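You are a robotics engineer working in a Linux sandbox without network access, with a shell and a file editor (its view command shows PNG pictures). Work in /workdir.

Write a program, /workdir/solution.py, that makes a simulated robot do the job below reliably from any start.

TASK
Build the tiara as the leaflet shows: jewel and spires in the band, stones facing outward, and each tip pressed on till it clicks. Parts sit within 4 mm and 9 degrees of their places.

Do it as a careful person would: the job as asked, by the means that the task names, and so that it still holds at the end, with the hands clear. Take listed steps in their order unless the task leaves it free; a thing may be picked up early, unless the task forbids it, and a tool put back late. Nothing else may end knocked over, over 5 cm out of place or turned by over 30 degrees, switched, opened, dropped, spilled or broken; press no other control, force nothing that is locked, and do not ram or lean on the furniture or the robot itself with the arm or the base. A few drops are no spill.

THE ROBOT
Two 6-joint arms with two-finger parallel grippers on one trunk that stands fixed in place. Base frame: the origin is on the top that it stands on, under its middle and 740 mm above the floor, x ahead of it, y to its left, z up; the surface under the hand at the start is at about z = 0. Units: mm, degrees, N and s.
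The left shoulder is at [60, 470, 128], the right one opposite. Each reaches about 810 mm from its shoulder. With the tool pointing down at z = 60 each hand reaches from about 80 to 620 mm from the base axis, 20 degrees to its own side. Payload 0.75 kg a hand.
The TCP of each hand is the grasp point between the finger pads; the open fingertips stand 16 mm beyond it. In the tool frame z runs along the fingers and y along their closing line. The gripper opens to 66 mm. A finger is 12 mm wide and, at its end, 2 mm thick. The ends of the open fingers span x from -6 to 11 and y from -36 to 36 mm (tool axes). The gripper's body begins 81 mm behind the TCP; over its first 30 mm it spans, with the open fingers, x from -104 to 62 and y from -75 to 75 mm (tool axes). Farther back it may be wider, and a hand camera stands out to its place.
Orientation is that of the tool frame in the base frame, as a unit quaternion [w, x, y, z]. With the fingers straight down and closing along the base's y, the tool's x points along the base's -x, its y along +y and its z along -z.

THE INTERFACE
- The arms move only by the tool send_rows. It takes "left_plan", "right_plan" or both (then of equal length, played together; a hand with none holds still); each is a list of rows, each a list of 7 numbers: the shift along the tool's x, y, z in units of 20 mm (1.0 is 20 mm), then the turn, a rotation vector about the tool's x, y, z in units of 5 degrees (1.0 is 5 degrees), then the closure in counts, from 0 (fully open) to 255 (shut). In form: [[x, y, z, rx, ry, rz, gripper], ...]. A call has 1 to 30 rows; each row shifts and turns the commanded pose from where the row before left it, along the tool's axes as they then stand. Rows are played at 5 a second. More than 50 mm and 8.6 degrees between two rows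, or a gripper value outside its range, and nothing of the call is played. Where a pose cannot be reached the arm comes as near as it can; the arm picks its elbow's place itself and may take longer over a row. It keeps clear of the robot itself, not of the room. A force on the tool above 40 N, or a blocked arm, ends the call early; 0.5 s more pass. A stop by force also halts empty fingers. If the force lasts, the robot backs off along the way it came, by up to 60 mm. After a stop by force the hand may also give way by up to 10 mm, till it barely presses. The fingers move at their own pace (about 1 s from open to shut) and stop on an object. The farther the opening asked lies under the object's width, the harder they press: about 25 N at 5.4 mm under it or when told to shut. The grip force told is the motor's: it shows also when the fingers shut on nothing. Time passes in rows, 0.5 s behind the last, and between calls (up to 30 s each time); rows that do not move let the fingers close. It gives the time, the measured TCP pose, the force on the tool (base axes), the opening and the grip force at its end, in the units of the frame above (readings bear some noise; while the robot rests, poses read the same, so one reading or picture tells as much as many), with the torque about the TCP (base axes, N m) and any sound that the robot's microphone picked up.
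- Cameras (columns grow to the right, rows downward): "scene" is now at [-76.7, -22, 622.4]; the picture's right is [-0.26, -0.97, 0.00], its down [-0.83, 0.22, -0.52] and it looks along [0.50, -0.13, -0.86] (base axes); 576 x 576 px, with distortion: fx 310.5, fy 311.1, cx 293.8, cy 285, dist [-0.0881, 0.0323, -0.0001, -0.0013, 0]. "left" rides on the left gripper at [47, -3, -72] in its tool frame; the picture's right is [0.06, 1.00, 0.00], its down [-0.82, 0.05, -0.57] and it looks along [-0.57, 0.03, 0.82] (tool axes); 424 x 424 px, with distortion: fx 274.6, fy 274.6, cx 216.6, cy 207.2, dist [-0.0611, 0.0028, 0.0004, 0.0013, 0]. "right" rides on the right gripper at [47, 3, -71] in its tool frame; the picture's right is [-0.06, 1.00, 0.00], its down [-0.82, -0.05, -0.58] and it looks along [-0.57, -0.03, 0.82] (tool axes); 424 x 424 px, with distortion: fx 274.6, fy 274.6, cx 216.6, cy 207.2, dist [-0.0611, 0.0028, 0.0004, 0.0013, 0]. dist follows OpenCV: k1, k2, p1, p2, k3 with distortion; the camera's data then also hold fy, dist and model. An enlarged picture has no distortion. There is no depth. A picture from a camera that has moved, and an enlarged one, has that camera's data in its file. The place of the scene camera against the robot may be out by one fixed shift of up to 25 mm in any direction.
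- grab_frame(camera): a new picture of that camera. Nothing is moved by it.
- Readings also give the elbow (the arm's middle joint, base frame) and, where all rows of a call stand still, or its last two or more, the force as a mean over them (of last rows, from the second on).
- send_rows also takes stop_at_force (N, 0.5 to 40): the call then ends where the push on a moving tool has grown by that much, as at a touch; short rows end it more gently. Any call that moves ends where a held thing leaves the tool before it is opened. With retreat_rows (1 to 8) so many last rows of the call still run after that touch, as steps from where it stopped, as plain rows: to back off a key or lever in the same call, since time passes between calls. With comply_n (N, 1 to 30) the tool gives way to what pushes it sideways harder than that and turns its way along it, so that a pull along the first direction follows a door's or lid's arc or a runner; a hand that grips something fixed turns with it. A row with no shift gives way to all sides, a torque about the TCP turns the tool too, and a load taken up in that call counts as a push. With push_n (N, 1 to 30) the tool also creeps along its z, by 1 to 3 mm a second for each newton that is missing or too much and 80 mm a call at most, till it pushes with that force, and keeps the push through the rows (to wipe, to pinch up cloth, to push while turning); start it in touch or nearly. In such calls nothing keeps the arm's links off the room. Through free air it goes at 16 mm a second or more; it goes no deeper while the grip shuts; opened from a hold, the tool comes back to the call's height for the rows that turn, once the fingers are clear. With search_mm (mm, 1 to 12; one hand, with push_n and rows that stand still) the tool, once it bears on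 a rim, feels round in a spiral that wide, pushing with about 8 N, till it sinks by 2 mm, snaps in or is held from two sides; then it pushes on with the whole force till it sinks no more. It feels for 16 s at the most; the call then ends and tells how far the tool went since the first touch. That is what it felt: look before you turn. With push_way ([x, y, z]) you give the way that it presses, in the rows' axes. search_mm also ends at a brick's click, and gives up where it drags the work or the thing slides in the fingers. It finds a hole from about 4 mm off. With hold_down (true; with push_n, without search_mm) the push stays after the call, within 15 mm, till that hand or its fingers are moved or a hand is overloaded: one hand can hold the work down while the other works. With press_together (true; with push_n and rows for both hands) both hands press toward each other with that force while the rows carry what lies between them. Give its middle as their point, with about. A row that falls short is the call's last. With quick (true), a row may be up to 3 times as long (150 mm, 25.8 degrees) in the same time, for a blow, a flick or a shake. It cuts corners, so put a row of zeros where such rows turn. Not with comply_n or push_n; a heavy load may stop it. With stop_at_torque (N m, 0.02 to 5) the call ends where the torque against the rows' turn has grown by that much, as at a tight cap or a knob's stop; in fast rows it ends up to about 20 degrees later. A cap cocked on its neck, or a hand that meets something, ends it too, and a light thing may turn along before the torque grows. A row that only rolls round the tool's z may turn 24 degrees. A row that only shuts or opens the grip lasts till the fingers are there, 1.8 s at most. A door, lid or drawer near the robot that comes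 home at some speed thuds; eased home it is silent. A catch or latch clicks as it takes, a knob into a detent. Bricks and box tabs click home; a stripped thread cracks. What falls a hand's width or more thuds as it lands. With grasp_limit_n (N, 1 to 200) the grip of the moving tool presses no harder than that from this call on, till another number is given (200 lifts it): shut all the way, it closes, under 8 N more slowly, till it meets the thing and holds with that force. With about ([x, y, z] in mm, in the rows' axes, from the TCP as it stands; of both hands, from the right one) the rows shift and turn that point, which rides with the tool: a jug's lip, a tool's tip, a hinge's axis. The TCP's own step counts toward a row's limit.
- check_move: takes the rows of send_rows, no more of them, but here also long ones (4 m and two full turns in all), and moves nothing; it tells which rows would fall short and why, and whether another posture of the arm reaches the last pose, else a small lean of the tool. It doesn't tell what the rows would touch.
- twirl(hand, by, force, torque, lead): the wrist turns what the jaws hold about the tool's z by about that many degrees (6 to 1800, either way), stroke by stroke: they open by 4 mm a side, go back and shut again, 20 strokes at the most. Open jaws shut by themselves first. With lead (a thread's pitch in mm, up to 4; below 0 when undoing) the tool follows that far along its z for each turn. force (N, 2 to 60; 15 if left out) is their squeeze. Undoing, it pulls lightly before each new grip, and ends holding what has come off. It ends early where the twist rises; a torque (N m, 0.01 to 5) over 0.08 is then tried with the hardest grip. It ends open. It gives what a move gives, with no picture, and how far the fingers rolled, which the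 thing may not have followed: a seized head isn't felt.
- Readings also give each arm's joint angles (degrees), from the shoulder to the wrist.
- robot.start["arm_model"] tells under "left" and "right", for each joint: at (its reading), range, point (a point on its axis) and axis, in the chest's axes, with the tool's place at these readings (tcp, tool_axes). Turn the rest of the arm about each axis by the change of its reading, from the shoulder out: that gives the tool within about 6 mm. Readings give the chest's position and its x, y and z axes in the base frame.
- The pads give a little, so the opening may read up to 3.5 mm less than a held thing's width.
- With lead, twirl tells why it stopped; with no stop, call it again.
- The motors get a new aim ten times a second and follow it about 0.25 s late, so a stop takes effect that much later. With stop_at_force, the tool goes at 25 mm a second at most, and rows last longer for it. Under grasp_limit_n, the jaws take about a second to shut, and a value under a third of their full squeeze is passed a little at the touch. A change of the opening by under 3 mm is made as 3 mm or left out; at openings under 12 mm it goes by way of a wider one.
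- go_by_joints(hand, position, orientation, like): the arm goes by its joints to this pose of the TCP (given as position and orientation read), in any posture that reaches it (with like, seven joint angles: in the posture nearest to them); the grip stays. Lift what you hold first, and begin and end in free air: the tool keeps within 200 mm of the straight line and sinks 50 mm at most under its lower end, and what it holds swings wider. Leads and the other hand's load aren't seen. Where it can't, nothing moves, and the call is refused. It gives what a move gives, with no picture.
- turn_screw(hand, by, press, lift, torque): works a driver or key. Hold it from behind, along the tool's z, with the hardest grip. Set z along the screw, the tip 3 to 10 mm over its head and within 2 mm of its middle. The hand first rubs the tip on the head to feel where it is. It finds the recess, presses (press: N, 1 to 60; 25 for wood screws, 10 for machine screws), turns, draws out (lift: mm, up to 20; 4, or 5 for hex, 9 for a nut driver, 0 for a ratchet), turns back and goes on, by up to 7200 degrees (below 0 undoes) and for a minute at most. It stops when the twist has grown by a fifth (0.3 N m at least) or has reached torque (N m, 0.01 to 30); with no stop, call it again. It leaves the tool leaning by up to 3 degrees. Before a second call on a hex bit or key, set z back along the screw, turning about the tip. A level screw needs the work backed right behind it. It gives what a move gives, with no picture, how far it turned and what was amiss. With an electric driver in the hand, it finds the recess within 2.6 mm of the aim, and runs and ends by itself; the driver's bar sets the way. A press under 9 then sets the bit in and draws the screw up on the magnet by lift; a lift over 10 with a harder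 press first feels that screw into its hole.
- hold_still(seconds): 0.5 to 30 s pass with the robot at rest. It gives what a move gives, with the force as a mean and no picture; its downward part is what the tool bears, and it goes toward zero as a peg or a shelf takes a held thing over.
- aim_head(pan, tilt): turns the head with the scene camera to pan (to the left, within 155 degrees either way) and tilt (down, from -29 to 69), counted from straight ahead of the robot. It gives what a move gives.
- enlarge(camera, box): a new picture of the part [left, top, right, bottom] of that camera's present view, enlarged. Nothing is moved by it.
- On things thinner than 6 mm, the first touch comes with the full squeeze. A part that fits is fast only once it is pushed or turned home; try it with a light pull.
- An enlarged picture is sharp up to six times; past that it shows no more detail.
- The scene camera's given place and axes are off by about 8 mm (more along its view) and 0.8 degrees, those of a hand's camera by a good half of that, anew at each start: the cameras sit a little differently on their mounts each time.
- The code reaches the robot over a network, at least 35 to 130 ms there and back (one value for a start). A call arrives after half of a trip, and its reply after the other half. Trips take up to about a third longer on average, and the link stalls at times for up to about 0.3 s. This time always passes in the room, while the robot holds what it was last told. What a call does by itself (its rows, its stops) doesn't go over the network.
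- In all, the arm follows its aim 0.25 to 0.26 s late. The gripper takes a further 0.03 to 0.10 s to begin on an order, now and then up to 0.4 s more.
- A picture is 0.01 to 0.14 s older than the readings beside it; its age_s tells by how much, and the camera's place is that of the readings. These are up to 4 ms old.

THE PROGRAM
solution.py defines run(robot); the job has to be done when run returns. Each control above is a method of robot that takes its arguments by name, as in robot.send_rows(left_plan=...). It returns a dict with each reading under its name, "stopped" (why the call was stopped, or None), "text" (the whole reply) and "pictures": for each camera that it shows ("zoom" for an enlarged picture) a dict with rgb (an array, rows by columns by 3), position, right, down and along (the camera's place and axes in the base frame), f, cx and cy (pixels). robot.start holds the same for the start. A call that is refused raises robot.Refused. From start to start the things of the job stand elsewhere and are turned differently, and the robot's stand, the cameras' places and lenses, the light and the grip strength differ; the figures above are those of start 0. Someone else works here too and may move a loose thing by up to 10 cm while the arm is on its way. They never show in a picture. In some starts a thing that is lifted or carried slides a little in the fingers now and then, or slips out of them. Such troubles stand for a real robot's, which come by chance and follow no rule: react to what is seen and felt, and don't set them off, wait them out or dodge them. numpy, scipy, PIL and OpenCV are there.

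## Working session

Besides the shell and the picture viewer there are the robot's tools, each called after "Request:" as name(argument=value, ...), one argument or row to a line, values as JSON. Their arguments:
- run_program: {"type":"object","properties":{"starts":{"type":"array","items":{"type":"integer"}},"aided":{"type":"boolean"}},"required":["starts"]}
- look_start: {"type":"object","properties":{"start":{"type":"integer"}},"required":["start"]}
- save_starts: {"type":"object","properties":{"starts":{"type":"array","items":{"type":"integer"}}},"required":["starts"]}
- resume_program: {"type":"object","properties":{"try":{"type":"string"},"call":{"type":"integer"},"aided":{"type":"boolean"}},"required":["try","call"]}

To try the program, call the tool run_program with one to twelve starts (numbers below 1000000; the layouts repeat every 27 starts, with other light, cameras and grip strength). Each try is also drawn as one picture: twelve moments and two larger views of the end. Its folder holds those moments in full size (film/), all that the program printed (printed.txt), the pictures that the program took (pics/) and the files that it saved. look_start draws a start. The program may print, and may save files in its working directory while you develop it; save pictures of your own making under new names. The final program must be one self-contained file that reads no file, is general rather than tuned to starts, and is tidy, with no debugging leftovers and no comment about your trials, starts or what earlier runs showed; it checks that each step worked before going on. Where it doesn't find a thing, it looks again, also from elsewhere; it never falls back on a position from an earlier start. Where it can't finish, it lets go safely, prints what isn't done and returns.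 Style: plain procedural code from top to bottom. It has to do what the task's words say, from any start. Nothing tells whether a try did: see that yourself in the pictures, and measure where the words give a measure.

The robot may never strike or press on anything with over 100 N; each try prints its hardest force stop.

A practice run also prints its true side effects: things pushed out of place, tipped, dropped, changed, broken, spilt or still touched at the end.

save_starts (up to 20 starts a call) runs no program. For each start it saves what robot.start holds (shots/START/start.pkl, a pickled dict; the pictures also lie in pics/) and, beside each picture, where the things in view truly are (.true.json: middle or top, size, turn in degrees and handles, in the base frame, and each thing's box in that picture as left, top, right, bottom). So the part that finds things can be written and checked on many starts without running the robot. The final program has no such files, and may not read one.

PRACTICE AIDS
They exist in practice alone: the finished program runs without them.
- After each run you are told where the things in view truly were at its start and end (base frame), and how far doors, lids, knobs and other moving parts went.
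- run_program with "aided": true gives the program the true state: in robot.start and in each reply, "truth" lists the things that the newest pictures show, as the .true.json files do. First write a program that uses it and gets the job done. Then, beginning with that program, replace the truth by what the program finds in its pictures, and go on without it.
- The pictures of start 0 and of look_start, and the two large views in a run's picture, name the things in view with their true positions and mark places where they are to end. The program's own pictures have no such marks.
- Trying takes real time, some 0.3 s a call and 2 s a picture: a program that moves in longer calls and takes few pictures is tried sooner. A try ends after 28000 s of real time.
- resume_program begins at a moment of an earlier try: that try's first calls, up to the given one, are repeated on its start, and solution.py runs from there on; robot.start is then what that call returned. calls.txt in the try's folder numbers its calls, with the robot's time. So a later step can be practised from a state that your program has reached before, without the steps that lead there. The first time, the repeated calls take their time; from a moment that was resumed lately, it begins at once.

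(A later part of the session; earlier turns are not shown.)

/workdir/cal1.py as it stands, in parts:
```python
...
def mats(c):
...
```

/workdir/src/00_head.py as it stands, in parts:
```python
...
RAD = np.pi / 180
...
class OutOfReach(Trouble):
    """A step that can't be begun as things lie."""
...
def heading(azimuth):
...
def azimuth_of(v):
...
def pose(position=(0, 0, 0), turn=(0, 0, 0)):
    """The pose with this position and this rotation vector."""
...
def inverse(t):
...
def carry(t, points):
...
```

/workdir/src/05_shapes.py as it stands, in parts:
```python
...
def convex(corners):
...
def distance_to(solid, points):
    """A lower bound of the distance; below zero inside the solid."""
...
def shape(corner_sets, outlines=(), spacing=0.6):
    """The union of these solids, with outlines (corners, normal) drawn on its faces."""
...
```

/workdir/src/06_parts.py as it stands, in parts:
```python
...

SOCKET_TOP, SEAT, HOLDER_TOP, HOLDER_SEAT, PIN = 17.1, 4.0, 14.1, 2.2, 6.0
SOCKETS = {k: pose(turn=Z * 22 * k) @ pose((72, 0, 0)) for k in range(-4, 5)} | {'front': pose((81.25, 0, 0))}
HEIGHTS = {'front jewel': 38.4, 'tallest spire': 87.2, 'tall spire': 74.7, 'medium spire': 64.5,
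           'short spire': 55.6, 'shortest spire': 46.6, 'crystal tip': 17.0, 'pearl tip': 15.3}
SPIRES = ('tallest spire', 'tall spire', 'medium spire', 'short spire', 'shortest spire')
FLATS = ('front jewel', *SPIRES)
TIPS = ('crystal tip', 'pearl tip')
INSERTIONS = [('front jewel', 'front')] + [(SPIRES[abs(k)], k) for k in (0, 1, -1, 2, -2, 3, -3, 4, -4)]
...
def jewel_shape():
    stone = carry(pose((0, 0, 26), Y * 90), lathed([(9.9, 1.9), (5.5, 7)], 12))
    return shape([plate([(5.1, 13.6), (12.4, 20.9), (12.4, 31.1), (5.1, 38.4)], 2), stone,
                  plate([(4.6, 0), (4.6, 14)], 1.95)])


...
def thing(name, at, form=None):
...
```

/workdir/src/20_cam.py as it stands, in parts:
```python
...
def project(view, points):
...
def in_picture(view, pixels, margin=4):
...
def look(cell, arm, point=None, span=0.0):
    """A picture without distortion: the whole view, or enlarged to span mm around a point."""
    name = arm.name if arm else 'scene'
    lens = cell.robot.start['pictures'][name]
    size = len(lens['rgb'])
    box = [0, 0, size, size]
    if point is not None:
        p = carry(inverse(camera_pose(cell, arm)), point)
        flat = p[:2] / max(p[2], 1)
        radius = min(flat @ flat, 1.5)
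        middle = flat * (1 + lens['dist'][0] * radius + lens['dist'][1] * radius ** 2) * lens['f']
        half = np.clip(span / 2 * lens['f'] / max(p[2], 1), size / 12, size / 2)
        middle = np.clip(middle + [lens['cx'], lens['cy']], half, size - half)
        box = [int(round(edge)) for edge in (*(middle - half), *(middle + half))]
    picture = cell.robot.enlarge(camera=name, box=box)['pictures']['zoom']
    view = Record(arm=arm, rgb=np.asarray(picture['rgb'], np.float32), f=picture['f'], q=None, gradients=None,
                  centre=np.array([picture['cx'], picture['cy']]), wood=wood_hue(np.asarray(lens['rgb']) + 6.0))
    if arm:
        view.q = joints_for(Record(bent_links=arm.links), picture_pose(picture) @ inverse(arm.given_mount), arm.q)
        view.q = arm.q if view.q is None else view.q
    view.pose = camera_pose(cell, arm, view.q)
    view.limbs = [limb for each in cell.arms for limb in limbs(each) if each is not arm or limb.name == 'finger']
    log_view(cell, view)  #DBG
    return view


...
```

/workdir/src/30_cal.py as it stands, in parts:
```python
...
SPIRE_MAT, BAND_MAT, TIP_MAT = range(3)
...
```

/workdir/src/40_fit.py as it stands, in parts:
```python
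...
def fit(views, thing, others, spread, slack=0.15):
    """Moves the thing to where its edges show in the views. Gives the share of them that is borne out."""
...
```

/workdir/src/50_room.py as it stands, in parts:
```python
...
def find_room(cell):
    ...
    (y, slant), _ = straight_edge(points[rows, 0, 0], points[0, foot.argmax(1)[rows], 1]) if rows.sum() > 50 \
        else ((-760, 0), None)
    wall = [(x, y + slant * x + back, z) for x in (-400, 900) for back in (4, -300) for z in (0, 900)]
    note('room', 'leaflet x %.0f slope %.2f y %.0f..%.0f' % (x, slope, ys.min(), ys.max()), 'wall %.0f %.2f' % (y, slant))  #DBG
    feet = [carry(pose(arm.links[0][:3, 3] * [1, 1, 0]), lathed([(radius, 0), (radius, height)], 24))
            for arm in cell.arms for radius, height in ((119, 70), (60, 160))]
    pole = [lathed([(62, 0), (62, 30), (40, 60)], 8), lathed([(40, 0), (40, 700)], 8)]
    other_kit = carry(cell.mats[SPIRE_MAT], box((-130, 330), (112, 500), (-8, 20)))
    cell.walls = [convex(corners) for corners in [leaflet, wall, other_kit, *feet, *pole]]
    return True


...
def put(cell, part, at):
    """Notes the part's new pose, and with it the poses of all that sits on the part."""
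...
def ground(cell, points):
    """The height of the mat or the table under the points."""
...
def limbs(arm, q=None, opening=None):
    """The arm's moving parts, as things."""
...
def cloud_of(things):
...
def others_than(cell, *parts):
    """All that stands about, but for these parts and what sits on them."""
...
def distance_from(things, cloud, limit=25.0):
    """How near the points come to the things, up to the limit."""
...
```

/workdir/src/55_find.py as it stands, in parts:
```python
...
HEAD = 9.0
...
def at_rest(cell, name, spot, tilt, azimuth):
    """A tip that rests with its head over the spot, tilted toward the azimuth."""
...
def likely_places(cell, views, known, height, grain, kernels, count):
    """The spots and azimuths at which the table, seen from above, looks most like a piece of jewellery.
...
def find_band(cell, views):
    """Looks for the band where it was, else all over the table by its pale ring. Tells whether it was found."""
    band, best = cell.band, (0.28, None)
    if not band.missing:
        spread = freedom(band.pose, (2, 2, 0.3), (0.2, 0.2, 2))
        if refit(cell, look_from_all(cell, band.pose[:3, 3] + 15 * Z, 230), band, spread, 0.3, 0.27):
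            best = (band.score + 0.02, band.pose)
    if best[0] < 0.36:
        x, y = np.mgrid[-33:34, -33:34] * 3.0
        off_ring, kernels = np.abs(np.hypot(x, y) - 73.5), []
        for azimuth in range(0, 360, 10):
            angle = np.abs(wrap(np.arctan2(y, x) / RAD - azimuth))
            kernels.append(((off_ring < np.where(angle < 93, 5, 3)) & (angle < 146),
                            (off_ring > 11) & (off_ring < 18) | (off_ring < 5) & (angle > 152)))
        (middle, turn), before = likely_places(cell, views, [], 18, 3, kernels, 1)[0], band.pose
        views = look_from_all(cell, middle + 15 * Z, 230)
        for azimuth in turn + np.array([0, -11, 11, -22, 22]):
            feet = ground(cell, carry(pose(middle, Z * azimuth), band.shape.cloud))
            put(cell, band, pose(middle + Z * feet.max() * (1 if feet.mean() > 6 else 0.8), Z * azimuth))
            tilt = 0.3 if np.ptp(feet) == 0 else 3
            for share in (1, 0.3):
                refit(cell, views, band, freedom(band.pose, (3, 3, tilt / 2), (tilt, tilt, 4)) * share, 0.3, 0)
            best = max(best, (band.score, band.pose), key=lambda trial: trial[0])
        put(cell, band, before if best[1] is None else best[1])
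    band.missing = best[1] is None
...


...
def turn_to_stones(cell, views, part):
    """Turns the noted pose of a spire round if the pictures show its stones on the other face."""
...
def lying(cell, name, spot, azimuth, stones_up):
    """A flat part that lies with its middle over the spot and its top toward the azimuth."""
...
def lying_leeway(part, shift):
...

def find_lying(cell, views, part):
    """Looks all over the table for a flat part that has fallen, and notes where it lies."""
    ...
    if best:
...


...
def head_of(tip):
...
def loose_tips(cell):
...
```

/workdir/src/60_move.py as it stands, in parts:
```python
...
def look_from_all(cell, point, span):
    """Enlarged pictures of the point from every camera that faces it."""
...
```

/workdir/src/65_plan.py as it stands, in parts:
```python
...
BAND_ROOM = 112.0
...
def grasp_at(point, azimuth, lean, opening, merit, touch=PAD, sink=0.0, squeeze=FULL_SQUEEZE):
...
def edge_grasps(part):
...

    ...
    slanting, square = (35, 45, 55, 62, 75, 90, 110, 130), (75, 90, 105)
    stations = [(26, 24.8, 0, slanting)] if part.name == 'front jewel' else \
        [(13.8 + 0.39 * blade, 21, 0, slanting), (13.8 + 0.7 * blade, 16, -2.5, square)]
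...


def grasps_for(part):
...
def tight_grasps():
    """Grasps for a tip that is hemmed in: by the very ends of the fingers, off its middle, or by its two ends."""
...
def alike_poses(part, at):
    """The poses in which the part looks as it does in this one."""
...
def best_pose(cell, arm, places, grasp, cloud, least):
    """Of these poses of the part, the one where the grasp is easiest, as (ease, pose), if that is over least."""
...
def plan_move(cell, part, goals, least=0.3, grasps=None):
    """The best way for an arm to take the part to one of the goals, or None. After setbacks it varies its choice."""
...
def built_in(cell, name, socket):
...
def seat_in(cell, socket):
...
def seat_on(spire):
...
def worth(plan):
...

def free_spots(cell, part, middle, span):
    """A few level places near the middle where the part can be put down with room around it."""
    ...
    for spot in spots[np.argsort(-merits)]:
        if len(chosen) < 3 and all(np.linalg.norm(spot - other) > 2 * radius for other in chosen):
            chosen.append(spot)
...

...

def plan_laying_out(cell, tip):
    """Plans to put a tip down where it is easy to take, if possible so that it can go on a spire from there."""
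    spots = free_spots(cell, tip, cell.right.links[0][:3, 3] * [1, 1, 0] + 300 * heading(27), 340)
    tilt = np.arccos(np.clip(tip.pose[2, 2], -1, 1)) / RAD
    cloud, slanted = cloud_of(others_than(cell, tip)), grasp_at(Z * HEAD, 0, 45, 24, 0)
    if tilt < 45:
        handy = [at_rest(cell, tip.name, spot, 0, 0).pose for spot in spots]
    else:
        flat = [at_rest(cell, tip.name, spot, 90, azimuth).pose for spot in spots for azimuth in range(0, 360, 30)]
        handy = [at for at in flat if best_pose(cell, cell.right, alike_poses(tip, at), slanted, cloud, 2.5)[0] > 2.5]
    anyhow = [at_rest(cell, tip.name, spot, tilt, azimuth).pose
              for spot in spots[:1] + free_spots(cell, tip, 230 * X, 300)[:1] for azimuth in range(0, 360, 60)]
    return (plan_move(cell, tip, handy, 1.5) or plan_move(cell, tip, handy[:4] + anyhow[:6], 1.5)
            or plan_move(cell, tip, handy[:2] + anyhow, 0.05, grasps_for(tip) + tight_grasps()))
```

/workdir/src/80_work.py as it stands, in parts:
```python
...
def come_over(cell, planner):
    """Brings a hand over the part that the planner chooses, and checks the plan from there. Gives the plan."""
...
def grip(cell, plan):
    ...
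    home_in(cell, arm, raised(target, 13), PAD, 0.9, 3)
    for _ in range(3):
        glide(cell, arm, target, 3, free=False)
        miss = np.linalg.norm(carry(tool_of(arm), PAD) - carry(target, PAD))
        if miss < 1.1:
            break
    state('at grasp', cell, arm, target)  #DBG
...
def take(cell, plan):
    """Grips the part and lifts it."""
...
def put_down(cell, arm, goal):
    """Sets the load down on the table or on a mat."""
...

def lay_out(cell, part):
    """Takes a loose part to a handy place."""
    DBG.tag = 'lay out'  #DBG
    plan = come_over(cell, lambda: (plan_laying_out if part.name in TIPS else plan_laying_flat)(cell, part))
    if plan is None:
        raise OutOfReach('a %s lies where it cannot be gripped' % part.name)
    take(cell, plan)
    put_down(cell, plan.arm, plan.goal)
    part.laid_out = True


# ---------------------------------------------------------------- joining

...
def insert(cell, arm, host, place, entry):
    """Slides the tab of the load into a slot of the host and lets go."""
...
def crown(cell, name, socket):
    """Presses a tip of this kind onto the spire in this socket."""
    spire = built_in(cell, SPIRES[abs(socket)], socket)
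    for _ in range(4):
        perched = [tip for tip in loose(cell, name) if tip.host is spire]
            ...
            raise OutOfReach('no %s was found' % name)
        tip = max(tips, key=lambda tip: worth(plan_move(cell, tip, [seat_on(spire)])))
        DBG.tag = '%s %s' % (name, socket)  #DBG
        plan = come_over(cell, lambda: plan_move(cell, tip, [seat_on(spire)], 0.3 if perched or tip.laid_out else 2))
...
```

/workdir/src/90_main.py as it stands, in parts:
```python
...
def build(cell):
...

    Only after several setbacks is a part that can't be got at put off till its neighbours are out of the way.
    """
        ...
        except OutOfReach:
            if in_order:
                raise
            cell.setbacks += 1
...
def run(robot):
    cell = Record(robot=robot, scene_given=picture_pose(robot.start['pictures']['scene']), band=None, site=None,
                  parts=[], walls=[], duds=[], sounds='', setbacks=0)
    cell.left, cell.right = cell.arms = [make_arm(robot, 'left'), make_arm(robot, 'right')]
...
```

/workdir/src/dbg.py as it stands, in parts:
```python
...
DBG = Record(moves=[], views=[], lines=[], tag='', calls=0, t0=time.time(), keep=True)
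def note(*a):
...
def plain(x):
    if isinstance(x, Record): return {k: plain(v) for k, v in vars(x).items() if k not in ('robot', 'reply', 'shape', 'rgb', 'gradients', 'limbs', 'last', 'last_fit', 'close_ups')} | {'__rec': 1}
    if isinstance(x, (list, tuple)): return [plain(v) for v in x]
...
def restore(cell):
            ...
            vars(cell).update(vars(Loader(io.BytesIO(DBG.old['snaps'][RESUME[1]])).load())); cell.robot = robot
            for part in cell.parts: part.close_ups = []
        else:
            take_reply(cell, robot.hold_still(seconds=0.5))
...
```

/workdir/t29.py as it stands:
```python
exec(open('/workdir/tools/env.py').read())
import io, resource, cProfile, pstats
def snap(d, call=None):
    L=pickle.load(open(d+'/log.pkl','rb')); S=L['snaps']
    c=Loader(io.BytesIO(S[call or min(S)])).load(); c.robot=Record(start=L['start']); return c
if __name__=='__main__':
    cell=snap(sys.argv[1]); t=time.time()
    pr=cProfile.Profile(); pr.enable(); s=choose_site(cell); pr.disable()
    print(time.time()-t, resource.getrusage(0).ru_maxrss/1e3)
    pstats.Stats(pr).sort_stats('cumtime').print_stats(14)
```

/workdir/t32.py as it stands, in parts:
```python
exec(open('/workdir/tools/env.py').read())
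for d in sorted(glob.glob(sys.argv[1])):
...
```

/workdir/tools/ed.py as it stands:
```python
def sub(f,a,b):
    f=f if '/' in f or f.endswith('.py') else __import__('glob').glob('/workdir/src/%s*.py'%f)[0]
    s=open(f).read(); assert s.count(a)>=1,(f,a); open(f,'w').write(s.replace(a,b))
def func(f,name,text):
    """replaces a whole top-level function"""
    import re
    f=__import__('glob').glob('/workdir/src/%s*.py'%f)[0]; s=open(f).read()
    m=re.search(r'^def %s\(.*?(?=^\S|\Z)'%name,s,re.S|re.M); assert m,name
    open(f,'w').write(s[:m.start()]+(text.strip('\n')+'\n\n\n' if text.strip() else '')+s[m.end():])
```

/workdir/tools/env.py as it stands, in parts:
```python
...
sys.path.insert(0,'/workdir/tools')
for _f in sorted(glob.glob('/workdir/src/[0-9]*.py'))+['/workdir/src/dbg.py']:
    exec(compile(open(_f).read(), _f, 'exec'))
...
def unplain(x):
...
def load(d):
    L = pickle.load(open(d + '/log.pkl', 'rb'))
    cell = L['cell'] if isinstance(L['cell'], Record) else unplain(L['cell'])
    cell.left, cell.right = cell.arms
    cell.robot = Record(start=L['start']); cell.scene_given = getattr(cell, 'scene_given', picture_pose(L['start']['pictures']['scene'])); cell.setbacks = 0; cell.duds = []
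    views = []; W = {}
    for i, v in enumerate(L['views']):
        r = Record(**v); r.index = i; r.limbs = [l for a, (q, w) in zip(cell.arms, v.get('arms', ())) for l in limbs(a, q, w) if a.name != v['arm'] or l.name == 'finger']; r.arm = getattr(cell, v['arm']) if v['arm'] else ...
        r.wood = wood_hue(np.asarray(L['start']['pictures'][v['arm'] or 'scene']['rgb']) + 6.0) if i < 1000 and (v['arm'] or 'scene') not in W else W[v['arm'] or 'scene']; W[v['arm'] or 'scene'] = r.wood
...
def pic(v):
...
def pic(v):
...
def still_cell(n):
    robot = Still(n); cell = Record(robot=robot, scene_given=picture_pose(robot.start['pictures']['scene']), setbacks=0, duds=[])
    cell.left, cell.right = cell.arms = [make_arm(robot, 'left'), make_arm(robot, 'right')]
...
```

```bash
cd /workdir; export OMP_NUM_THREADS=1; cat > e1.py <<'EOF'
import sys; sys.path.insert(0,'tools')
from ed import *
import re,glob
sub('55',"for azimuth in turn + np.array([0, -11, 11, -22, 22]):","for azimuth in turn + np.linspace(0, 360, 33, endpoint=False):")
func('55','find_lying','''
def best_lying(views, name, poses, known):
    """Fits a flat part that lies, beginning from each of these poses. Gives the best fit."""
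    trials = [thing(name, at) for at in poses]
    for trial in trials:
        for shift in (3, 1):
            trial.score, trial.views = fit(views, trial, known, lying_leeway(trial, shift), 0.3), views
    return max(trials, key=lambda trial: trial.score)


def find_lying(cell, views, part):
    """Looks all over the table for a flat part that has fallen, and notes where it lies."""
    x, y = np.mgrid[-28:29, -28:29] * 2.0
    known, kernels, trials = others_than(cell, part), [], []
    for azimuth in range(0, 360, 8):
        cells = carry(pose(Z * HEIGHTS[part.name] / 2, X * azimuth), np.dstack([0 * x, y, x]))
        distance = np.min([distance_to(solid, cells) for solid in part.shape.solids], axis=0)
        kernels.append((distance < 0, (distance > 3) & (distance < 8)))
    for spot, azimuth in likely_places(cell, views, known, 7, 2, kernels, 4):
        close = look_from_all(cell, spot + 7 * Z, HEIGHTS[part.name] + 45)
        close += [view for view in views if view.arm and in_picture(view, project(view, spot), 60)][-2:]
        poses = [lying(cell, part.name, spot, azimuth + turn, up).pose for turn in (0, 180) for up in (False, True)]
        if part.name == 'front jewel':      # its head looks the same after each eighth of a turn
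            head = best_lying(close, part.name, poses, known).pose @ pose(Z * STONE)
            poses = [head @ pose(turn=X * turn) @ pose(-Z * STONE) for turn in range(0, 360, 45)]
        trials.append(best_lying(close, part.name, poses, known))
    best = max(trials, key=lambda trial: trial.score)
    if best.score > 0.38:
        put(cell, part, best.pose)
        part.host, part.socket, part.missing = None, None, False
        turn_to_stones(cell, best.views, part)
        note('LYING', part.name, '%.2f' % best.score, carry(part.pose, part.shape.middle), part.pose[:3, 2], part.pose[2, 0])  #DBG
''')
sub('06',"SOCKET_TOP, SEAT, HOLDER_TOP, HOLDER_SEAT, PIN = 17.1, 4.0, 14.1, 2.2, 6.0","SOCKET_TOP, SEAT, HOLDER_TOP, HOLDER_SEAT, PIN, STONE = 17.1, 4.0, 14.1, 2.2, 6.0, 26.0")
sub('06',"pose((0, 0, 26), Y * 90)","pose(Z * STONE, Y * 90)")
sub('65',"[(26, 24.8, 0, slanting)]","[(STONE, 24.8, 0, slanting)]")
for f in glob.glob('src/[0-9]*.py'):
    s=open(f).read(); open(f,'w').write(s.replace('view.limbs','view.screens'))
sub('20',"    view.screens = [limb for each in cell.arms for limb in limbs(each) if each is not arm or limb.name == 'finger']",
"    view.screens = [limb for each in cell.arms for limb in limbs(each) if each is not arm or limb.name == 'finger']\n    view.screens += cell.backdrop")
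sub('20','''"""A picture without distortion: the whole view, or enlarged to span mm around a point."""''','''"""A picture without distortion: the whole view, or enlarged to span mm around a point.

    Its screens are the things that may hide a part of it, besides the parts of the kit.
    """''')
sub('50',"    cell.walls = [convex(corners) for corners in [leaflet, wall, other_kit, *feet, *pole]]\n","    cell.walls = [convex(corners) for corners in [leaflet, wall, other_kit, *feet, *pole]]\n    cell.backdrop = [thing('leaflet', pose(20 * X), shape([leaflet], spacing=40))]\n")
sub('90',"parts=[], walls=[], duds=[]","parts=[], walls=[], backdrop=[], duds=[]")
sub('90',"            if in_order:\n","            if in_order or socket == 'front':\n")
sub('90',"Only after several setbacks is a part that can't be got at put off till its neighbours are out of the way.","Only after several setbacks is a spire or tip that can't be got at put off till its neighbours are out of the way.")
sub('src/dbg.py',"'limbs', 'last'","'screens', 'backdrop', 'last'")
sub('tools/env.py',"r.limbs =","r.screens =")
sub('tools/env.py',"cell.setbacks = 0; cell.duds = []\n    views","cell.setbacks = 0; cell.duds = []; cell.backdrop = []\n    views")
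sub('tools/env.py',"setbacks=0, duds=[])","setbacks=0, duds=[], backdrop=[])")
sub('src/dbg.py',"            for part in cell.parts: part.close_ups = []\n","            for part in cell.parts: part.close_ups = []\n")
EOF
python e1.py; cat > t34.py <<'EOF'
exec(open('/workdir/t29.py').read().split("if __name__")[0])
c,V,M=load('runs/026_start75'); s=snap('runs/026_start75',389)
part=[p for p in s.parts if p.name=='front jewel'][0]; known=others_than(s,part)
f=c.fits[120]
for ids in ([167,168,169],[103,104,105,107]):
    views=[pic(V[i]) for i in ids]
    head=f['pose']@pose(Z*STONE)
    P=[head @ pose(turn=X * turn) @ pose(-Z * STONE) for turn in range(0, 360, 45)]
    print(['%.2f'%best_lying(views,'front jewel',[p],known).score for p in P])
EOF
python t34.py; python t35.py
```

```text
['0.34', '0.27', '0.24', '0.33', '0.34', '0.33', '0.25', '0.51']
['0.29', '0.22', '0.17', '0.22', '0.28', '0.22', '0.24', '0.48']
[ 327.3  -303.8     8.38] [ 0.51  0.   -0.86]
[array([ 327.3, -303.8,    8. ]), array([ 367.3, -303.8,    8. ]), array([ 287.3, -303.8,    8. ])]
[1.9, 1.8, -1.0, -1.0, -1.0, -1.0, -1.0, -1.0, -1.0, -1.0, -1.0, -1.0]
[0.7, 2.4, 3.0, 4.4, 4.8, 4.8, 3.2, 2.7, 1.8, 2.0, 2.0, 3.2]
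[-1.0, -1.0, -1.0, -1.0, -1.0, -1.0, -1.0, -1.0, -1.0, -1.0, -1.0, -1.0]
[3.2, 2.7, 3.2, 4.8, 4.8, 4.2, 3.2, 2.7, 3.2, 3.2, 3.2, 3.2]
[-1.0, -1.0, -1.0, -1.0, -1.0, -1.0, 1.9, -1.0, -1.0, -1.0, -1.0, -1.0]
[3.4, 2.3, 2.7, 4.1, 4.8, 4.8, 2.9, 0.6, 1.7, 2.0, 2.0, 1.8]
[ 697.82 -481.66    8.89] [-0. -0.  1.] [82, 97, 660, 1025, 1084, 516, 574, 772, 792]
   (np.float64(-1.5), [1.3, 5.5, -0.5, -1.5], 15, 24, [3, 3, 3])
   (np.float64(-1.5), [1.3, 5.5, -0.5, -1.5], 15, 19, [3, 3, 3])
   (np.float64(-1.7), [4.0, 5.5, -0.7, -1.7], 30, 20, [3, 3, 3])
   (np.float64(-1.7), [4.0, 5.5, -0.7, -1.7], 30, 20, [3, 3, 3])
  * (np.float64(-1.5), [1.3, 5.5, -0.5, -1.5], 15, 24, [3, 3, 3])
  * (np.float64(-1.5), [1.3, 5.5, -0.5, -1.5], 15, 19, [3, 3, 3])
  * (np.float64(-1.7), [3.9, 5.5, -0.7, -1.7], 30, 20, [3, 3, 3])
  * (np.float64(-1.7), [3.9, 5.0, -0.7, -1.7], 30, 20, [3, 3, 3])
[ 138.1  -320.45    6.99] [-0.25 -0.97  0.01] [269, 259, 549, 676, 734, 50, 109, 292, 312]
   (5.0, [5.0, 5.4, 6.0, 14.9], 15, 20, [29, 44, 44])
   (np.float64(4.3), [5.0, 4.3, 6.0, 16.9], 15, 20, [31, 44, 48])
   (np.float64(3.8), [5.0, 3.8, 6.0, 15.0], 15, 20, [29, 44, 44])
   (np.float64(3.8), [3.8, 5.5, 6.0, 17.7], 20, 20, [29, 36, 45])
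  * (5.0, [5.0, 5.4, 6.0, 14.9], 15, 20, [29, 44, 44])
  * (np.float64(4.3), [5.0, 4.3, 6.0, 16.9], 15, 20, [31, 44, 48])
  * (np.float64(-14.2), [3.8, 4.3, 5.0, -14.2], 14, 20, [14, -3, -13])
  * (np.float64(-14.4), [3.8, 4.8, 4.7, -14.4], 14, 20, [13, -3, -13])
```

```bash
cd /workdir; export OMP_NUM_THREADS=1; cat > t36.py <<'EOF'
exec(open('/workdir/t29.py').read().split("if __name__")[0])
c=snap('runs/026_start67',791)
tip=min(loose_tips(c),key=lambda t:np.linalg.norm(head_of(t)[:2]-(328,-300)))
print([ (m[:2,3].round(), round(azimuth_of(m[:3,0]))) for m in c.mats], c.site[:3,3], c.right.links[0][:3,3])
cloud, slanted = cloud_of(others_than(c, tip)), grasp_at(Z * HEAD, 0, 45, 24, 0)
print('   y:',' '.join('%5d'%y for y in range(-560,-100,40)))
for x in range(500,100,-40):
    row=[]
    for y in range(-560,-100,40):
        spot=np.array([x,y,8.]); spot[2]=ground(c,spot)+8
        e=[best_pose(c, c.right, alike_poses(tip, at_rest(c, tip.name, spot, 90, az).pose), slanted, cloud, -1)[0] for az in range(0,360,30)]
        row.append('%2d/%d%s'%(sum(v>2.5 for v in e),max(max(e),0),'m' if ground(c,spot) else ' '))
    print('%4d '%x,' '.join(row))
print([head_of(t).round() for t in loose_tips(c)])
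EOF
python t36.py
```

```text
[(array([350.,  42.]), 1), (array([ 320., -169.]), -4), (array([ 330., -407.]), 3)] [ 302.46 -156.41    8.1 ] [  60. -470.  128.]
   y:  -560  -520  -480  -440  -400  -360  -320  -280  -240  -200  -160  -120
 500   0/1   0/0   0/1   0/0   0/1   0/0   0/0   0/0   0/0   0/0   0/0   0/0 
 460   0/1   0/0   0/1   0/0   0/1   0/1   0/0   0/0   0/0   0/0   0/0   0/0 
 420   0/1   0/1   3/4m  0/2m  3/4m  0/1m  0/0   0/0   0/1m  0/1m  1/3m  0/0m
 380   0/1   0/1   3/4m  2/3m  1/3m  1/3m  0/0   0/0   0/2m  0/1m  0/0m  0/0m
 340   0/1   0/0   2/4m  1/3m  2/3m  2/3m  0/0   0/0   2/4m  0/0m  1/2m  2/3m
 300   0/0   0/1   1/4m  1/3m  1/4m  1/4m  0/0   0/0   0/1m  0/0m  1/3m  0/1m
 260   0/0   0/1   1/4m  2/3m  1/3m  0/1m  0/0   0/0   0/1m  0/0m  0/1m  0/0m
 220   0/0   0/0   0/0   0/0   1/2m  0/1m  0/0   0/0   0/2m  1/3m  1/4m  2/3m
 180   0/0   0/0   0/0   0/0   0/0   0/0   0/1   0/1   0/1   0/1   0/1   0/1 
 140   0/0   0/0   0/0   0/0   0/0   0/0   0/1   0/1   0/1   0/1   0/1   0/1 
[array([ 362., -446.,   17.]), array([ 327., -304.,    8.]), array([ 178., -208.,    9.]), array([ 214., -479.,    7.]), array([ 355., -495.,    8.]), array([ 467., -432.,    7.])]
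```

```bash
cd /workdir; export OMP_NUM_THREADS=1; sed -i 's/grasp_at(Z \* HEAD, 0, 45, 24, 0)/grasp_at(Z * HEAD, 0, int(sys.argv[1]), 24, 0)/' t36.py; python t36.py 52 | tail -12 | head -11;  python t36.py 60 | tail -12 | head -11; cat > t37.py <<'EOF'
exec(open('/workdir/t29.py').read().split("if __name__")[0])
for run,call in (('026_start67',791),('026_start83',787)):
    c=snap('runs/'+run,call); cloud=cloud_of(others_than(c,None))
    for k in range(-4,5):
        sp=built_in(c,SPIRES[abs(k)],k); t=thing('crystal tip',seat_on(sp)); cl=cloud_of(others_than(c,sp))
        print(k,[[round(float(best_pose(c,a,alike_poses(t,t.pose),grasp_at(Z*HEAD,0,L,24,0),cl,-1)[0]),1) for L in (35,45,52,60)] for a in c.arms])
EOF
python t37.py
```

```text
   y:  -560  -520  -480  -440  -400  -360  -320  -280  -240  -200  -160  -120
 500   2/3   1/3   1/2   3/4   2/3   2/3   1/4   0/2   0/2   1/4   1/4   2/3 
 460   2/4   3/4   1/4   0/0   0/1   1/4   1/2   0/1   2/4   2/4   1/3   0/2 
 420   4/4   3/4   5/4m  6/4m  8/4m  6/4m  0/0   1/2   6/4m  4/4m  3/4m  4/4m
 380   4/4   3/4   5/4m  1/2m  2/4m  3/4m  0/0   0/0   4/4m  2/4m  1/3m  3/3m
 340   4/4   1/2   3/4m  2/4m  4/4m  5/4m  0/0   1/2   4/4m  0/0m  5/3m  3/4m
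 300   4/4   3/4   5/4m  7/4m  8/4m  7/4m  0/0   1/4   1/3m  0/1m  3/4m  2/3m
 260   1/4   2/4   4/4m  5/4m  3/4m  3/4m  0/0   1/4   1/3m  0/0m  1/4m  0/0m
 220   1/2   1/3   0/0   0/0   4/3m  3/4m  0/2   1/3   3/4m  0/2m  1/3m  3/4m
 180   0/1   1/3   0/0   0/0   2/4   2/4   2/4   2/4   1/4   0/1   4/4   4/4 
 140   0/0   0/0   0/0   0/0   0/0   2/4   3/4   2/4   3/4   4/4   2/4   3/4 
   y:  -560  -520  -480  -440  -400  -360  -320  -280  -240  -200  -160  -120
 500   3/4   3/4   2/4   4/4   3/4   2/3   1/4   0/1   1/4   1/4   2/4   2/4 
 460   4/4   4/4   2/4   0/1   3/4   4/4   2/4   2/4   2/4   2/4   3/4   3/4 
 420   4/4   5/4   5/4m  8/4m  8/4m  7/4m  0/0   2/4   7/4m  6/4m  5/4m  4/4m
 380   4/4   5/4   6/4m  2/3m  3/4m  4/4m  0/0   0/0   6/4m  4/4m  3/4m  6/4m
 340   4/4   3/4   5/4m  2/4m  4/4m  5/4m  0/0   1/4   3/4m  0/0m  5/4m  5/4m
 300   4/4   5/4   6/4m  9/4m  9/4m  8/4m  0/0   1/3   1/3m  0/1m  3/4m  4/4m
 260   2/4   3/4   5/4m  7/4m  3/4m  4/4m  0/0   2/3   1/3m  0/0m  2/4m  0/0m
 220   1/3   2/4   0/0   0/0   6/4m  5/4m  1/4   3/4   3/4m  0/1m  0/1m  2/4m
 180   0/0   1/2   0/0   0/0   3/4   4/4   3/4   2/4   2/4   0/1   4/4   4/4 
 140   0/0   0/0   0/0   0/0   0/0   2/4   3/4   2/4   5/4   4/4   3/4   3/4 
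-4 [[4.6, 4.0, 3.6, 3.0], [4.6, 4.0, 3.6, 3.0]]
-3 [[4.6, 4.0, 3.5, 3.0], [4.6, 4.0, 3.6, 3.0]]
-2 [[4.2, 4.0, 3.5, 2.9], [4.7, 4.1, 3.7, 3.1]]
-1 [[3.3, 3.8, 3.6, 2.8], [4.6, 4.1, 3.6, 3.0]]
0 [[1.5, 3.3, 3.3, 3.0], [4.6, 4.0, 3.6, 3.0]]
1 [[-1.0, 0.6, 1.0, 1.0], [4.6, 4.1, 3.6, 3.0]]
2 [[-1.0, -1.0, 0.7, 1.6], [4.6, 4.0, 3.6, 3.0]]
3 [[-1.0, -1.0, 1.4, 0.5], [4.6, 4.1, 3.6, 3.1]]
4 [[-1.0, -1.0, 1.5, 2.3], [4.6, 3.9, 3.6, 3.0]]
-4 [[4.6, 4.1, 3.6, 3.0], [4.6, 4.0, 3.6, 3.0]]
-3 [[4.6, 4.0, 3.6, 3.0], [4.6, 4.0, 3.6, 3.0]]
-2 [[4.6, 4.1, 3.6, 3.0], [4.6, 4.1, 3.6, 3.1]]
-1 [[4.6, 4.0, 3.6, 3.0], [4.6, 3.8, 3.1, 3.0]]
0 [[4.6, 4.0, 3.6, 3.0], [4.6, 4.0, 3.6, 3.0]]
1 [[1.4, 1.3, 1.3, 0.8], [4.6, 4.0, 3.6, 3.0]]
2 [[2.2, 2.7, 3.5, 3.1], [4.6, 4.1, 3.6, 3.0]]
3 [[2.0, 3.5, 3.5, 3.0], [4.6, 4.1, 3.6, 3.1]]
4 [[2.4, 3.0, 3.6, 3.0], [4.6, 4.1, 3.6, 3.0]]
```

```bash
cd /workdir; export OMP_NUM_THREADS=1; nproc; cat > e2.py <<'EOF'
import sys; sys.path.insert(0,'tools')
from ed import *
sub('65',"def free_spots(cell, part, middle, span):","def free_spots(cell, part, middle, span, count=3):")
sub('65',"if len(chosen) < 3 and","if len(chosen) < count and")
func('65','plan_laying_out','''
def plan_laying_out(cell, tip):
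    """Plans to put a tip down where it is easy to take, if possible so that it can go on a spire from there."""
    spots = free_spots(cell, tip, cell.right.links[0][:3, 3] * [1, 1, 0] + 275 * heading(20), 340, 8)
    tilt = np.arccos(np.clip(tip.pose[2, 2], -1, 1)) / RAD
    cloud, slanted = cloud_of(others_than(cell, tip)), grasp_at(Z * HEAD, 0, 52, 24, 0)
    if tilt < 45:
        handy = [at_rest(cell, tip.name, spot, 0, 0).pose for spot in spots[:4]]
    else:
        flat = [at_rest(cell, tip.name, spot, 90, azimuth).pose for spot in spots for azimuth in range(0, 360, 30)]
        handy = [at for at in flat if best_pose(cell, cell.right, alike_poses(tip, at), slanted, cloud, 3)[0] > 3][:14]
    spots = [spot for spot in spots if np.linalg.norm(spot - head_of(tip)) > 30][:1] + \\
        free_spots(cell, tip, 230 * X, 300, 1)
    anyhow = [at_rest(cell, tip.name, spot, tilt, azimuth).pose for spot in spots for azimuth in range(0, 360, 60)]
    return (plan_move(cell, tip, handy, 1.5) or plan_move(cell, tip, anyhow[:6], 1.5)
            or plan_move(cell, tip, handy[:2] + anyhow, 0.05, grasps_for(tip) + tight_grasps()))


def plan_clearing(cell, part):
    """Plans to take a loose part to a handy place, or else a tip that hems it in."""
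    middle = carry(part.pose, part.shape.middle)
    plan = (plan_laying_out if part.name in TIPS else plan_laying_flat)(cell, part)
    for tip in sorted(loose_tips(cell), key=lambda tip: np.linalg.norm(head_of(tip) - middle)):
        if plan is None and tip is not part and np.linalg.norm(head_of(tip) - middle) < HEIGHTS[part.name] / 2 + 25:
            plan = plan_laying_out(cell, tip)
    return plan


def best_tip(cell, tips, spire):
    """Of these tips, the one that is easiest to put on the spire, or failing that, to lay out."""
    plans = [plan_move(cell, tip, [seat_on(spire)]) for tip in tips]
    if not any(plans) and len(tips) > 1:
        plans = [plan_laying_out(cell, tip) for tip in tips]
    return tips[np.argmax([worth(plan) for plan in plans])]
''')
func('80','lay_out','''
def lay_out(cell, part):
    """Takes a loose part to a handy place, or else makes room round it."""
    DBG.tag = 'lay out'  #DBG
    plan = come_over(cell, lambda: plan_clearing(cell, part))
    if plan is None:
        cell.duds.append(carry(part.pose, part.shape.middle))
        raise OutOfReach('a %s lies where it cannot be gripped' % part.name)
    take(cell, plan)
    put_down(cell, plan.arm, plan.goal)
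    plan.part.laid_out = True
''')
sub('80',"        tip = max(tips, key=lambda tip: worth(plan_move(cell, tip, [seat_on(spire)])))\n","        tip = best_tip(cell, tips, spire)\n")
sub('80',"    spire = built_in(cell, SPIRES[abs(socket)], socket)\n    for _ in range(4):","    spire = built_in(cell, SPIRES[abs(socket)], socket)\n    for _ in range(5):")
sub('90','''        if part.name in TIPS + FLATS and part.host is None and not part.missing \\
                and np.linalg.norm(carry(part.pose, part.shape.middle) - cell.site[:3, 3]) < BAND_ROOM:
            lay_out(cell, part)
''','''        for _ in range(3):
            if part.name in TIPS + FLATS and part.host is None and not part.missing \\
                    and np.linalg.norm(carry(part.pose, part.shape.middle) - cell.site[:3, 3]) < BAND_ROOM:
                lay_out(cell, part)
''')
EOF
python e2.py
cat > t38.py <<'EOF'
exec(open('/workdir/t29.py').read().split("if __name__")[0])
rng=np.random.default_rng(int(sys.argv[1])); t0=time.time()
cases=[('026_start67',791),('026_start83',787)]
res=[]
for n in range(int(sys.argv[2])):
    run,call=cases[n%2]; c=snap('runs/'+run,call); c.setbacks=0; c.backdrop=[]
    c.parts=[p for p in c.parts if not (p.name in TIPS and p.host is None and head_of(p)[0]>600)]
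    tips=loose_tips(c); tip=tips[0]; tip.laid_out=False
    while True:
        spot=c.mats[TIP_MAT][:3,3]+np.r_[rng.uniform(-210,170),rng.uniform(-170,200),0]
        if rng.random()<0.3:
            o=head_of(tips[1+rng.integers(len(tips)-1)]); spot=o+heading(rng.uniform(0,360))*rng.uniform(15,24)
        tilt=[0,90,90,149 if tip.name[0]=='c' else 180][rng.integers(4)]
        t=at_rest(c,tip.name,spot*[1,1,0],tilt,rng.uniform(0,360)); tip.pose=t.pose
        pts=carry(t.pose,t.shape.points)
        if np.ptp(ground(c,pts))==0 and min(distance_to(w,pts).min() for w in c.walls)>0 and distance_from([tip],cloud_of(others_than(c,tip)))>0.3 and min(distance_to(f,pts).min() for f in c.floors[1:])>-0.1: break
    k=int(rng.integers(-4,5)); spire=built_in(c,SPIRES[abs(k)],k)
    c.parts=[p for p in c.parts if p.host is not spire]
    log=[]; t1=time.time()
    for _ in range(5):
        plan=plan_move(c,tip,[seat_on(spire)],0.3 if tip.laid_out else 2)
        if plan: log.append('ok%.1f'%plan.ease); break
        plan=plan_clearing(c,tip)
        if not plan: log.append('STUCK'); break
        plan.part.pose=plan.goal; plan.part.laid_out=True; log.append(('lay' if plan.part is tip else 'nb')+'%.1f'%plan.ease)
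    res.append(len(log) if log[-1][:2]=='ok' else 9)
    if len(log)>2 or log[-1][:2]!='ok': print(run,spot[:2].round(),tilt,log,'%.0fs'%(time.time()-t1),[round(float(distance_to(w,spot*[1,1,0]+8*Z))) for w in c.walls][:2],flush=True)
print(np.bincount(res),time.time()-t0)
EOF
(python t38.py 1 50 > o1.txt &  python t38.py 2 50 > o2.txt; wait); cat o1.txt o2.txt
```

```text
1
026_start83 [ 331. -420.] 149 ['lay2.4', 'lay3.6', 'ok4.0'] 3s [96, 159]
026_start67 [ 450. -426.] 180 ['lay4.2', 'lay3.3', 'ok3.6'] 5s [63, 209]
026_start83 [ 102. -347.] 149 ['lay1.8', 'lay3.6', 'ok4.0'] 3s [301, 232]
026_start83 [ 201. -440.] 149 ['lay0.7', 'lay3.6', 'ok4.0'] 3s [212, 139]
026_start83 [ 419. -234.] 149 ['lay3.8', 'lay3.6', 'ok3.8'] 2s [19, 345]
[ 0 20 25  5] 46.43588638305664
[ 0 19 31] 43.0687096118927
```

```bash
cd /workdir; ls runs/026_start71 runs/026_start71/film | head -40; grep -h "SITS" runs/026_start{62,64,76,54,58,59,71}/notes.txt | cut -d' ' -f4- | head -5; grep -n "crystal tip 0\|press \|PULL\|SITS\|TEXT" runs/026_start71/notes.txt | sed -n 12,60p | cut -c1-150
```

```text
runs/026_start71:
calls.txt
film
film.png
log.pkl
notes.txt
pics
printed.txt
solution.py

runs/026_start71/film:
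00_0s.png
01_43s.png
02_85s.png
03_179s.png
04_257s.png
05_358s.png
06_496s.png
07_683s.png
08_892s.png
09_1098s.png
10_1282s.png
11_1492s.png
True [ 0.1  -0.2   0.13 -0.95 -1.15 -0.74]
True [-0.51  1.27 -0.5   1.02  0.45 -1.06]
True [ 0.01  0.84  0.2   0.61 -0.18  1.09]
True [ 0.83  0.2   0.04 -1.87 -0.78 -0.57]
True [ 0.07  0.3   0.15 -0.04 -0.22  0.36]
500:[704 v348] press 5.0 0 [0.12 0.45 5.94] F [2.6 0.4 1.5] w 12.8
501:[705 v348] press 4.7 4 [ 0.73 -0.38  3.99] F [1.9 1.9 3.3] w 12.8
502:[706 v348] press 2.8 8 [-0.07 -0.35  1.15] F [-0.1 -0.3  2.4] w 12.8
503:[707 v348] press -0.1 12 [ 1.15 -1.3  -3.69] F [-0.3  0.2  3.1] w 12.8
506:[711 v351] PULL 138.5119738813654 287.0980864164666 4.700651886884167
524:[725 v360] press 5.2 0 [0.58 0.2  5.8 ] F [2.2 0.9 5.3] w 12.8
525:[726 v360] press 4.6 0 [0.32 0.22 5.71] F [2.6 0.5 5.3] w 12.8
526:[727 v360] press 4.5 4 [0.14 0.26 5.56] F [2.5 1.9 6.7] w 12.8
527:[728 v360] press 4.4 8 [-0.33 -0.5   5.07] F [-1.4 -0.9  6.1] w 12.8
528:[729 v360] press 3.9 12 [ 0.08 -0.41  4.52] F [0.6 0.5 8.6] w 12.8
529:[730 v360] press 3.3 16 [ 0.57 -0.28  3.54] F [-0.4 -1.2 10.3] w 12.8
530:[731 v360] press 2.3 20 [ 0.62 -0.31  2.71] F [ 0.9  0.  12.8] w 12.8
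531:[732 v360] TEXT heard: snap
532:[732 v360] press 1.5 24 [ 1.89 -0.45  0.22] F [ 1.3 -0.1 12.4] w 12.8
534:[738 v363] SITS True [ 0.5  -0.13  0.5  -0.32  1.21  0.05]
560:[786 v375] press 5.2 0 [0.25 0.64 6.14] F [-0.5  0.   5.3] w 12.8
561:[787 v375] press 4.9 0 [0.07 0.24 5.98] F [6.8 2.9 0.4] w 12.8
562:[788 v375] press 4.8 4 [-0.07 -0.09  5.98] F [-1.   1.1  5.8] w 12.8
563:[789 v375] press 4.8 8 [-0.22 -0.75  5.78] F [-0.3  0.1  6. ] w 12.8
564:[790 v375] press 4.6 12 [-0.01 -0.05  4.66] F [2.9 0.3 8.5] w 12.8
565:[791 v375] press 3.5 16 [-0.08 -0.2   3.75] F [ 0.4 -0.2 10.3] w 12.8
566:[792 v375] TEXT heard: snap
567:[792 v375] press 2.6 20 [ 0.08 -1.5   0.76] F [-1.  -0.8  8.3] w 12.8
569:[798 v378] SITS True [ 0.36  0.12  0.75 -1.06 -0.82  0.28]
595:[848 v390] press 5.2 0 [-0.71  1.99  6.95] F [-0.1  9.9 -0.5] w 12.5
596:[849 v390] press 5.2 0 [-0.13  0.32  6.99] F [-0.3  9.7  0.1] w 12.5
597:[850 v390] press 5.2 4 [ 1.24 -0.08  6.98] F [0.4 1.4 6.3] w 12.5
598:[851 v390] press 5.2 8 [ 0.03 -0.97  7.03] F [ 0.8 -2.4  9.5] w 12.5
599:[852 v390] press 5.2 12 [ 0.98 -0.05  6.99] F [-0.3 -5.2 11.8] w 12.5
600:[853 v390] press 5.2 16 [-0.29  0.63  6.79] F [ 1.3 -0.3 11.4] w 12.5
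601:[854 v390] press 5.2 20 [-0.13  0.82  6.74] F [-0.6  0.8 13.3] w 12.5
604:[858 v393] PULL 165.36780372778702 165.77341350097316 0.23666354999631167
617:[868 v399] press 5.2 0 [0.15 0.04 6.03] F [-1.  -0.8  4.2] w 12.5
618:[869 v399] press 4.8 0 [0.56 0.04 5.56] F [-1.3 -5.7  2.4] w 12.5
619:[870 v399] press 4.4 4 [0.47 0.46 5.11] F [0.3 2.  6.9] w 12.5
620:[871 v399] press 3.9 8 [0.2  0.65 4.69] F [0.9 3.1 7.7] w 12.5
621:[872 v399] press 3.5 12 [-0.41  0.77  4.24] F [0.5 3.4 9.3] w 12.5
622:[873 v399] press 3.0 16 [-0.9   0.9   3.71] F [ 0.2  2.1 11.3] w 12.5
623:[874 v399] TEXT heard: snap
624:[874 v399] press 2.5 20 [-2.36  0.34  0.53] F [ 0.2  4.5 11.1] w 12.5
626:[880 v402] SITS True [-0.12  0.36  0.61 -0.07 -0.39  0.37]
652:[928 v414] press 5.2 0 [-0.51  0.51  6.64] F [ 0.1 -0.2  3. ] w 13.1
653:[929 v414] press 5.2 0 [-0.19 -0.48  5.86] F [-7.3 -0.7  2.9] w 13.1
654:[930 v414] press 4.7 4 [-0.18 -0.34  5.72] F [-2.1 -0.9  5.6] w 13.1
655:[931 v414] press 4.5 8 [-0.44 -0.44  4.95] F [ 1.3 -1.4  6.8] w 13.1
656:[932 v414] press 3.8 12 [-0.46 -0.42  4.71] F [ 2.4 -1.1  9.4] w 13.1
657:[933 v414] press 3.5 16 [-0.47 -0.02  3.06] F [-4.3 -0.4 12. ] w 13.1
658:[934 v414] TEXT heard: snap
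659:[934 v414] press 1.9 20 [-0.33 -0.68  0.2 ] F [0.2 0.5 9.8] w 13.1
```

```bash
cd /workdir; export OMP_NUM_THREADS=1; cat > t39.py <<'EOF'
exec(open('/workdir/tools/env.py').read())
for d in sorted(g for a in sys.argv[1:] for g in glob.glob(a)):
    try: L=pickle.load(open(d+'/log.pkl','rb'))
    except Exception: continue
    c=unplain(L['cell'])
    if not c.band: continue
    o=[]
    for name,k in INSERTIONS:
        p=built_in(c,name,k)
        if p is None: o.append('    -    '); continue
        rel=inverse(seat_in(c,k))@p.pose
        o.append('%4.1f,%4.1f'%(rel[0,2]/RAD,rel[1,2]/RAD))
    print(d[5:].replace('start',''),' |'.join(o))
EOF
python t39.py 'runs/02[3-6]*'
```

```text
023_41 -0.4,-2.6 | 0.2,-0.2 | 0.3,-0.0 |    -     |    -     |    -     |    -     |    -     |    -     |    -    
024_41  0.2,-1.4 | 0.4,-0.6 | 0.4, 0.4 | 0.2, 0.3 | 0.5,-0.1 | 0.1, 0.1 |-0.1,-0.9 | 0.3,-0.1 |-1.1, 0.3 | 0.5,-0.2
025_45 -0.1,-0.7 |-0.1,-0.4 | 0.0,-0.1 |-0.0,-0.1 | 0.5, 0.1 |-0.5,-0.7 |-0.7,-0.4 | 0.1,-0.0 |-0.0, 0.2 | 0.8,-0.4
025_46  0.4,-1.8 | 0.4, 0.1 | 0.2, 0.2 |-0.0, 0.4 | 0.6, 0.2 |-0.1, 0.2 | 0.6,-0.2 | 0.4,-0.0 |-1.4, 0.1 | 1.5,-0.4
025_47 -0.2, 0.0 | 0.2, 0.0 | 0.8, 0.1 | 0.4, 0.3 |-0.2,-0.7 |-0.6, 0.7 |-0.2,-0.0 | 0.2,-0.6 |-0.3, 0.4 | 0.2,-0.1
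025_49  0.6, 0.3 | 0.5, 0.0 | 0.5,-0.1 | 0.3, 0.2 | 0.9, 0.2 | 0.4, 0.0 | 1.3, 0.1 | 0.5, 0.4 |-0.8,-0.6 | 0.4, 0.7
025_50 -0.1,-1.0 |-0.0,-0.0 | 0.1, 0.0 |-0.1,-0.1 | 0.3, 0.1 |-0.7, 0.6 |-1.0,-0.1 | 0.1,-0.3 |-0.6, 0.3 | 0.7,-0.3
025_51 -0.6, 1.2 | 0.2, 0.1 | 0.6,-0.1 | 0.3,-0.1 |-0.5,-0.5 |-1.0, 1.2 |-0.1,-0.2 | 0.7, 0.4 |-0.3, 1.0 | 0.4, 0.3
025_52 -1.3, 2.4 | 0.3,-0.1 | 0.4,-0.2 | 0.3, 0.4 |-0.4,-0.0 | 0.4, 0.0 | 0.0,-0.5 |-1.2, 1.5 | 0.2,-0.5 | 0.2, 0.1
025_53 -0.6,-1.2 | 0.2, 0.2 | 0.1, 0.2 |-0.5, 0.9 | 0.5, 0.2 |-0.5,-0.1 | 0.8,-0.1 | 0.2, 0.4 |-1.8, 0.4 | 0.6,-0.2
025_55  0.1,-0.9 | 0.4,-0.3 | 0.4, 0.0 | 0.4, 0.6 | 1.0,-0.0 | 0.5, 0.1 | 1.3,-0.3 | 0.5, 0.3 |-1.3,-0.1 | 0.4,-0.2
025_56  0.3,-1.7 | 0.6, 0.1 | 0.5, 0.1 | 0.2, 0.5 | 1.6, 0.6 | 0.7, 0.1 | 0.9,-0.4 | 0.4, 0.3 |-0.8,-0.4 | 0.1, 1.1
025_57 -0.3,-0.0 |-4.9,-0.3 | 0.4, 0.0 | 0.4,-0.2 |-0.1,-0.4 | 0.2,-0.3 |-0.4,-0.1 | 0.6,-0.2 |-0.7, 0.4 | 0.5,-0.1
026_54 -0.0,-1.2 | 0.3,-0.0 | 0.3,-0.0 | 0.5, 0.3 | 1.2, 0.3 | 0.1, 0.4 |-0.0,-0.7 | 0.3, 0.1 |-0.2,-0.3 | 0.4, 0.3
026_58  0.6,-2.0 | 0.2,-0.1 | 0.3, 0.1 |-0.2, 0.4 | 0.9, 0.3 | 0.4,-0.0 | 0.4,-0.2 | 0.5,-0.2 |-0.7,-0.5 | 0.0, 1.0
026_59  0.5,-0.8 | 0.6, 0.1 | 0.5, 0.2 | 0.0, 0.5 | 1.2, 0.2 | 0.2,-0.1 | 0.7,-0.5 | 0.5, 0.4 |-2.0, 0.2 | 1.1,-0.1
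026_62  1.0,-0.9 | 0.4, 0.3 | 0.3, 0.2 | 0.3,-0.1 | 0.2, 0.1 |-0.2, 0.1 |-0.7,-0.4 | 0.0,-0.0 |-1.3, 0.8 | 0.0, 0.5
026_64 -0.0,-1.2 | 0.4, 0.0 | 0.5, 0.1 | 0.2, 0.4 | 0.5,-0.1 |-0.2, 0.2 | 1.0,-0.1 | 0.3, 0.5 |-0.8,-0.7 | 0.0, 0.5
026_67  0.9,-7.3 |-0.4,-0.1 |-0.2,-0.3 | 0.0,-0.2 |-0.6,-0.4 |-0.2,-0.0 |-0.5,-0.1 | 0.4,-0.7 |-0.0, 0.1 | 0.5,-0.2
026_71  0.1,-1.4 | 4.9, 0.3 | 0.4, 0.4 |-0.1,-0.2 | 0.6, 0.2 |-0.7, 0.2 |-0.6,-0.1 | 0.3,-0.3 |-0.4, 0.4 | 0.4,-0.1
026_75     -     | 0.1, 2.2 |    -     |    -     | 0.2,-0.0 |    -     |-0.0, 0.3 | 0.3,-0.3 | 0.1,-0.3 | 0.6,-0.4
026_76 -0.2,-1.6 |-0.1, 0.0 | 0.0, 0.1 |-0.3, 0.6 | 0.9, 0.7 |-0.0,-0.4 | 1.1, 0.2 | 0.7,-0.2 |-1.6, 0.4 | 0.5,-0.4
026_83  0.3,-1.0 | 0.5, 0.1 | 0.1, 0.2 | 0.2, 0.6 | 1.3, 0.4 | 0.7,-0.0 | 0.8,-0.4 | 0.2, 0.4 | 0.2,-1.0 |-0.3, 0.7
```

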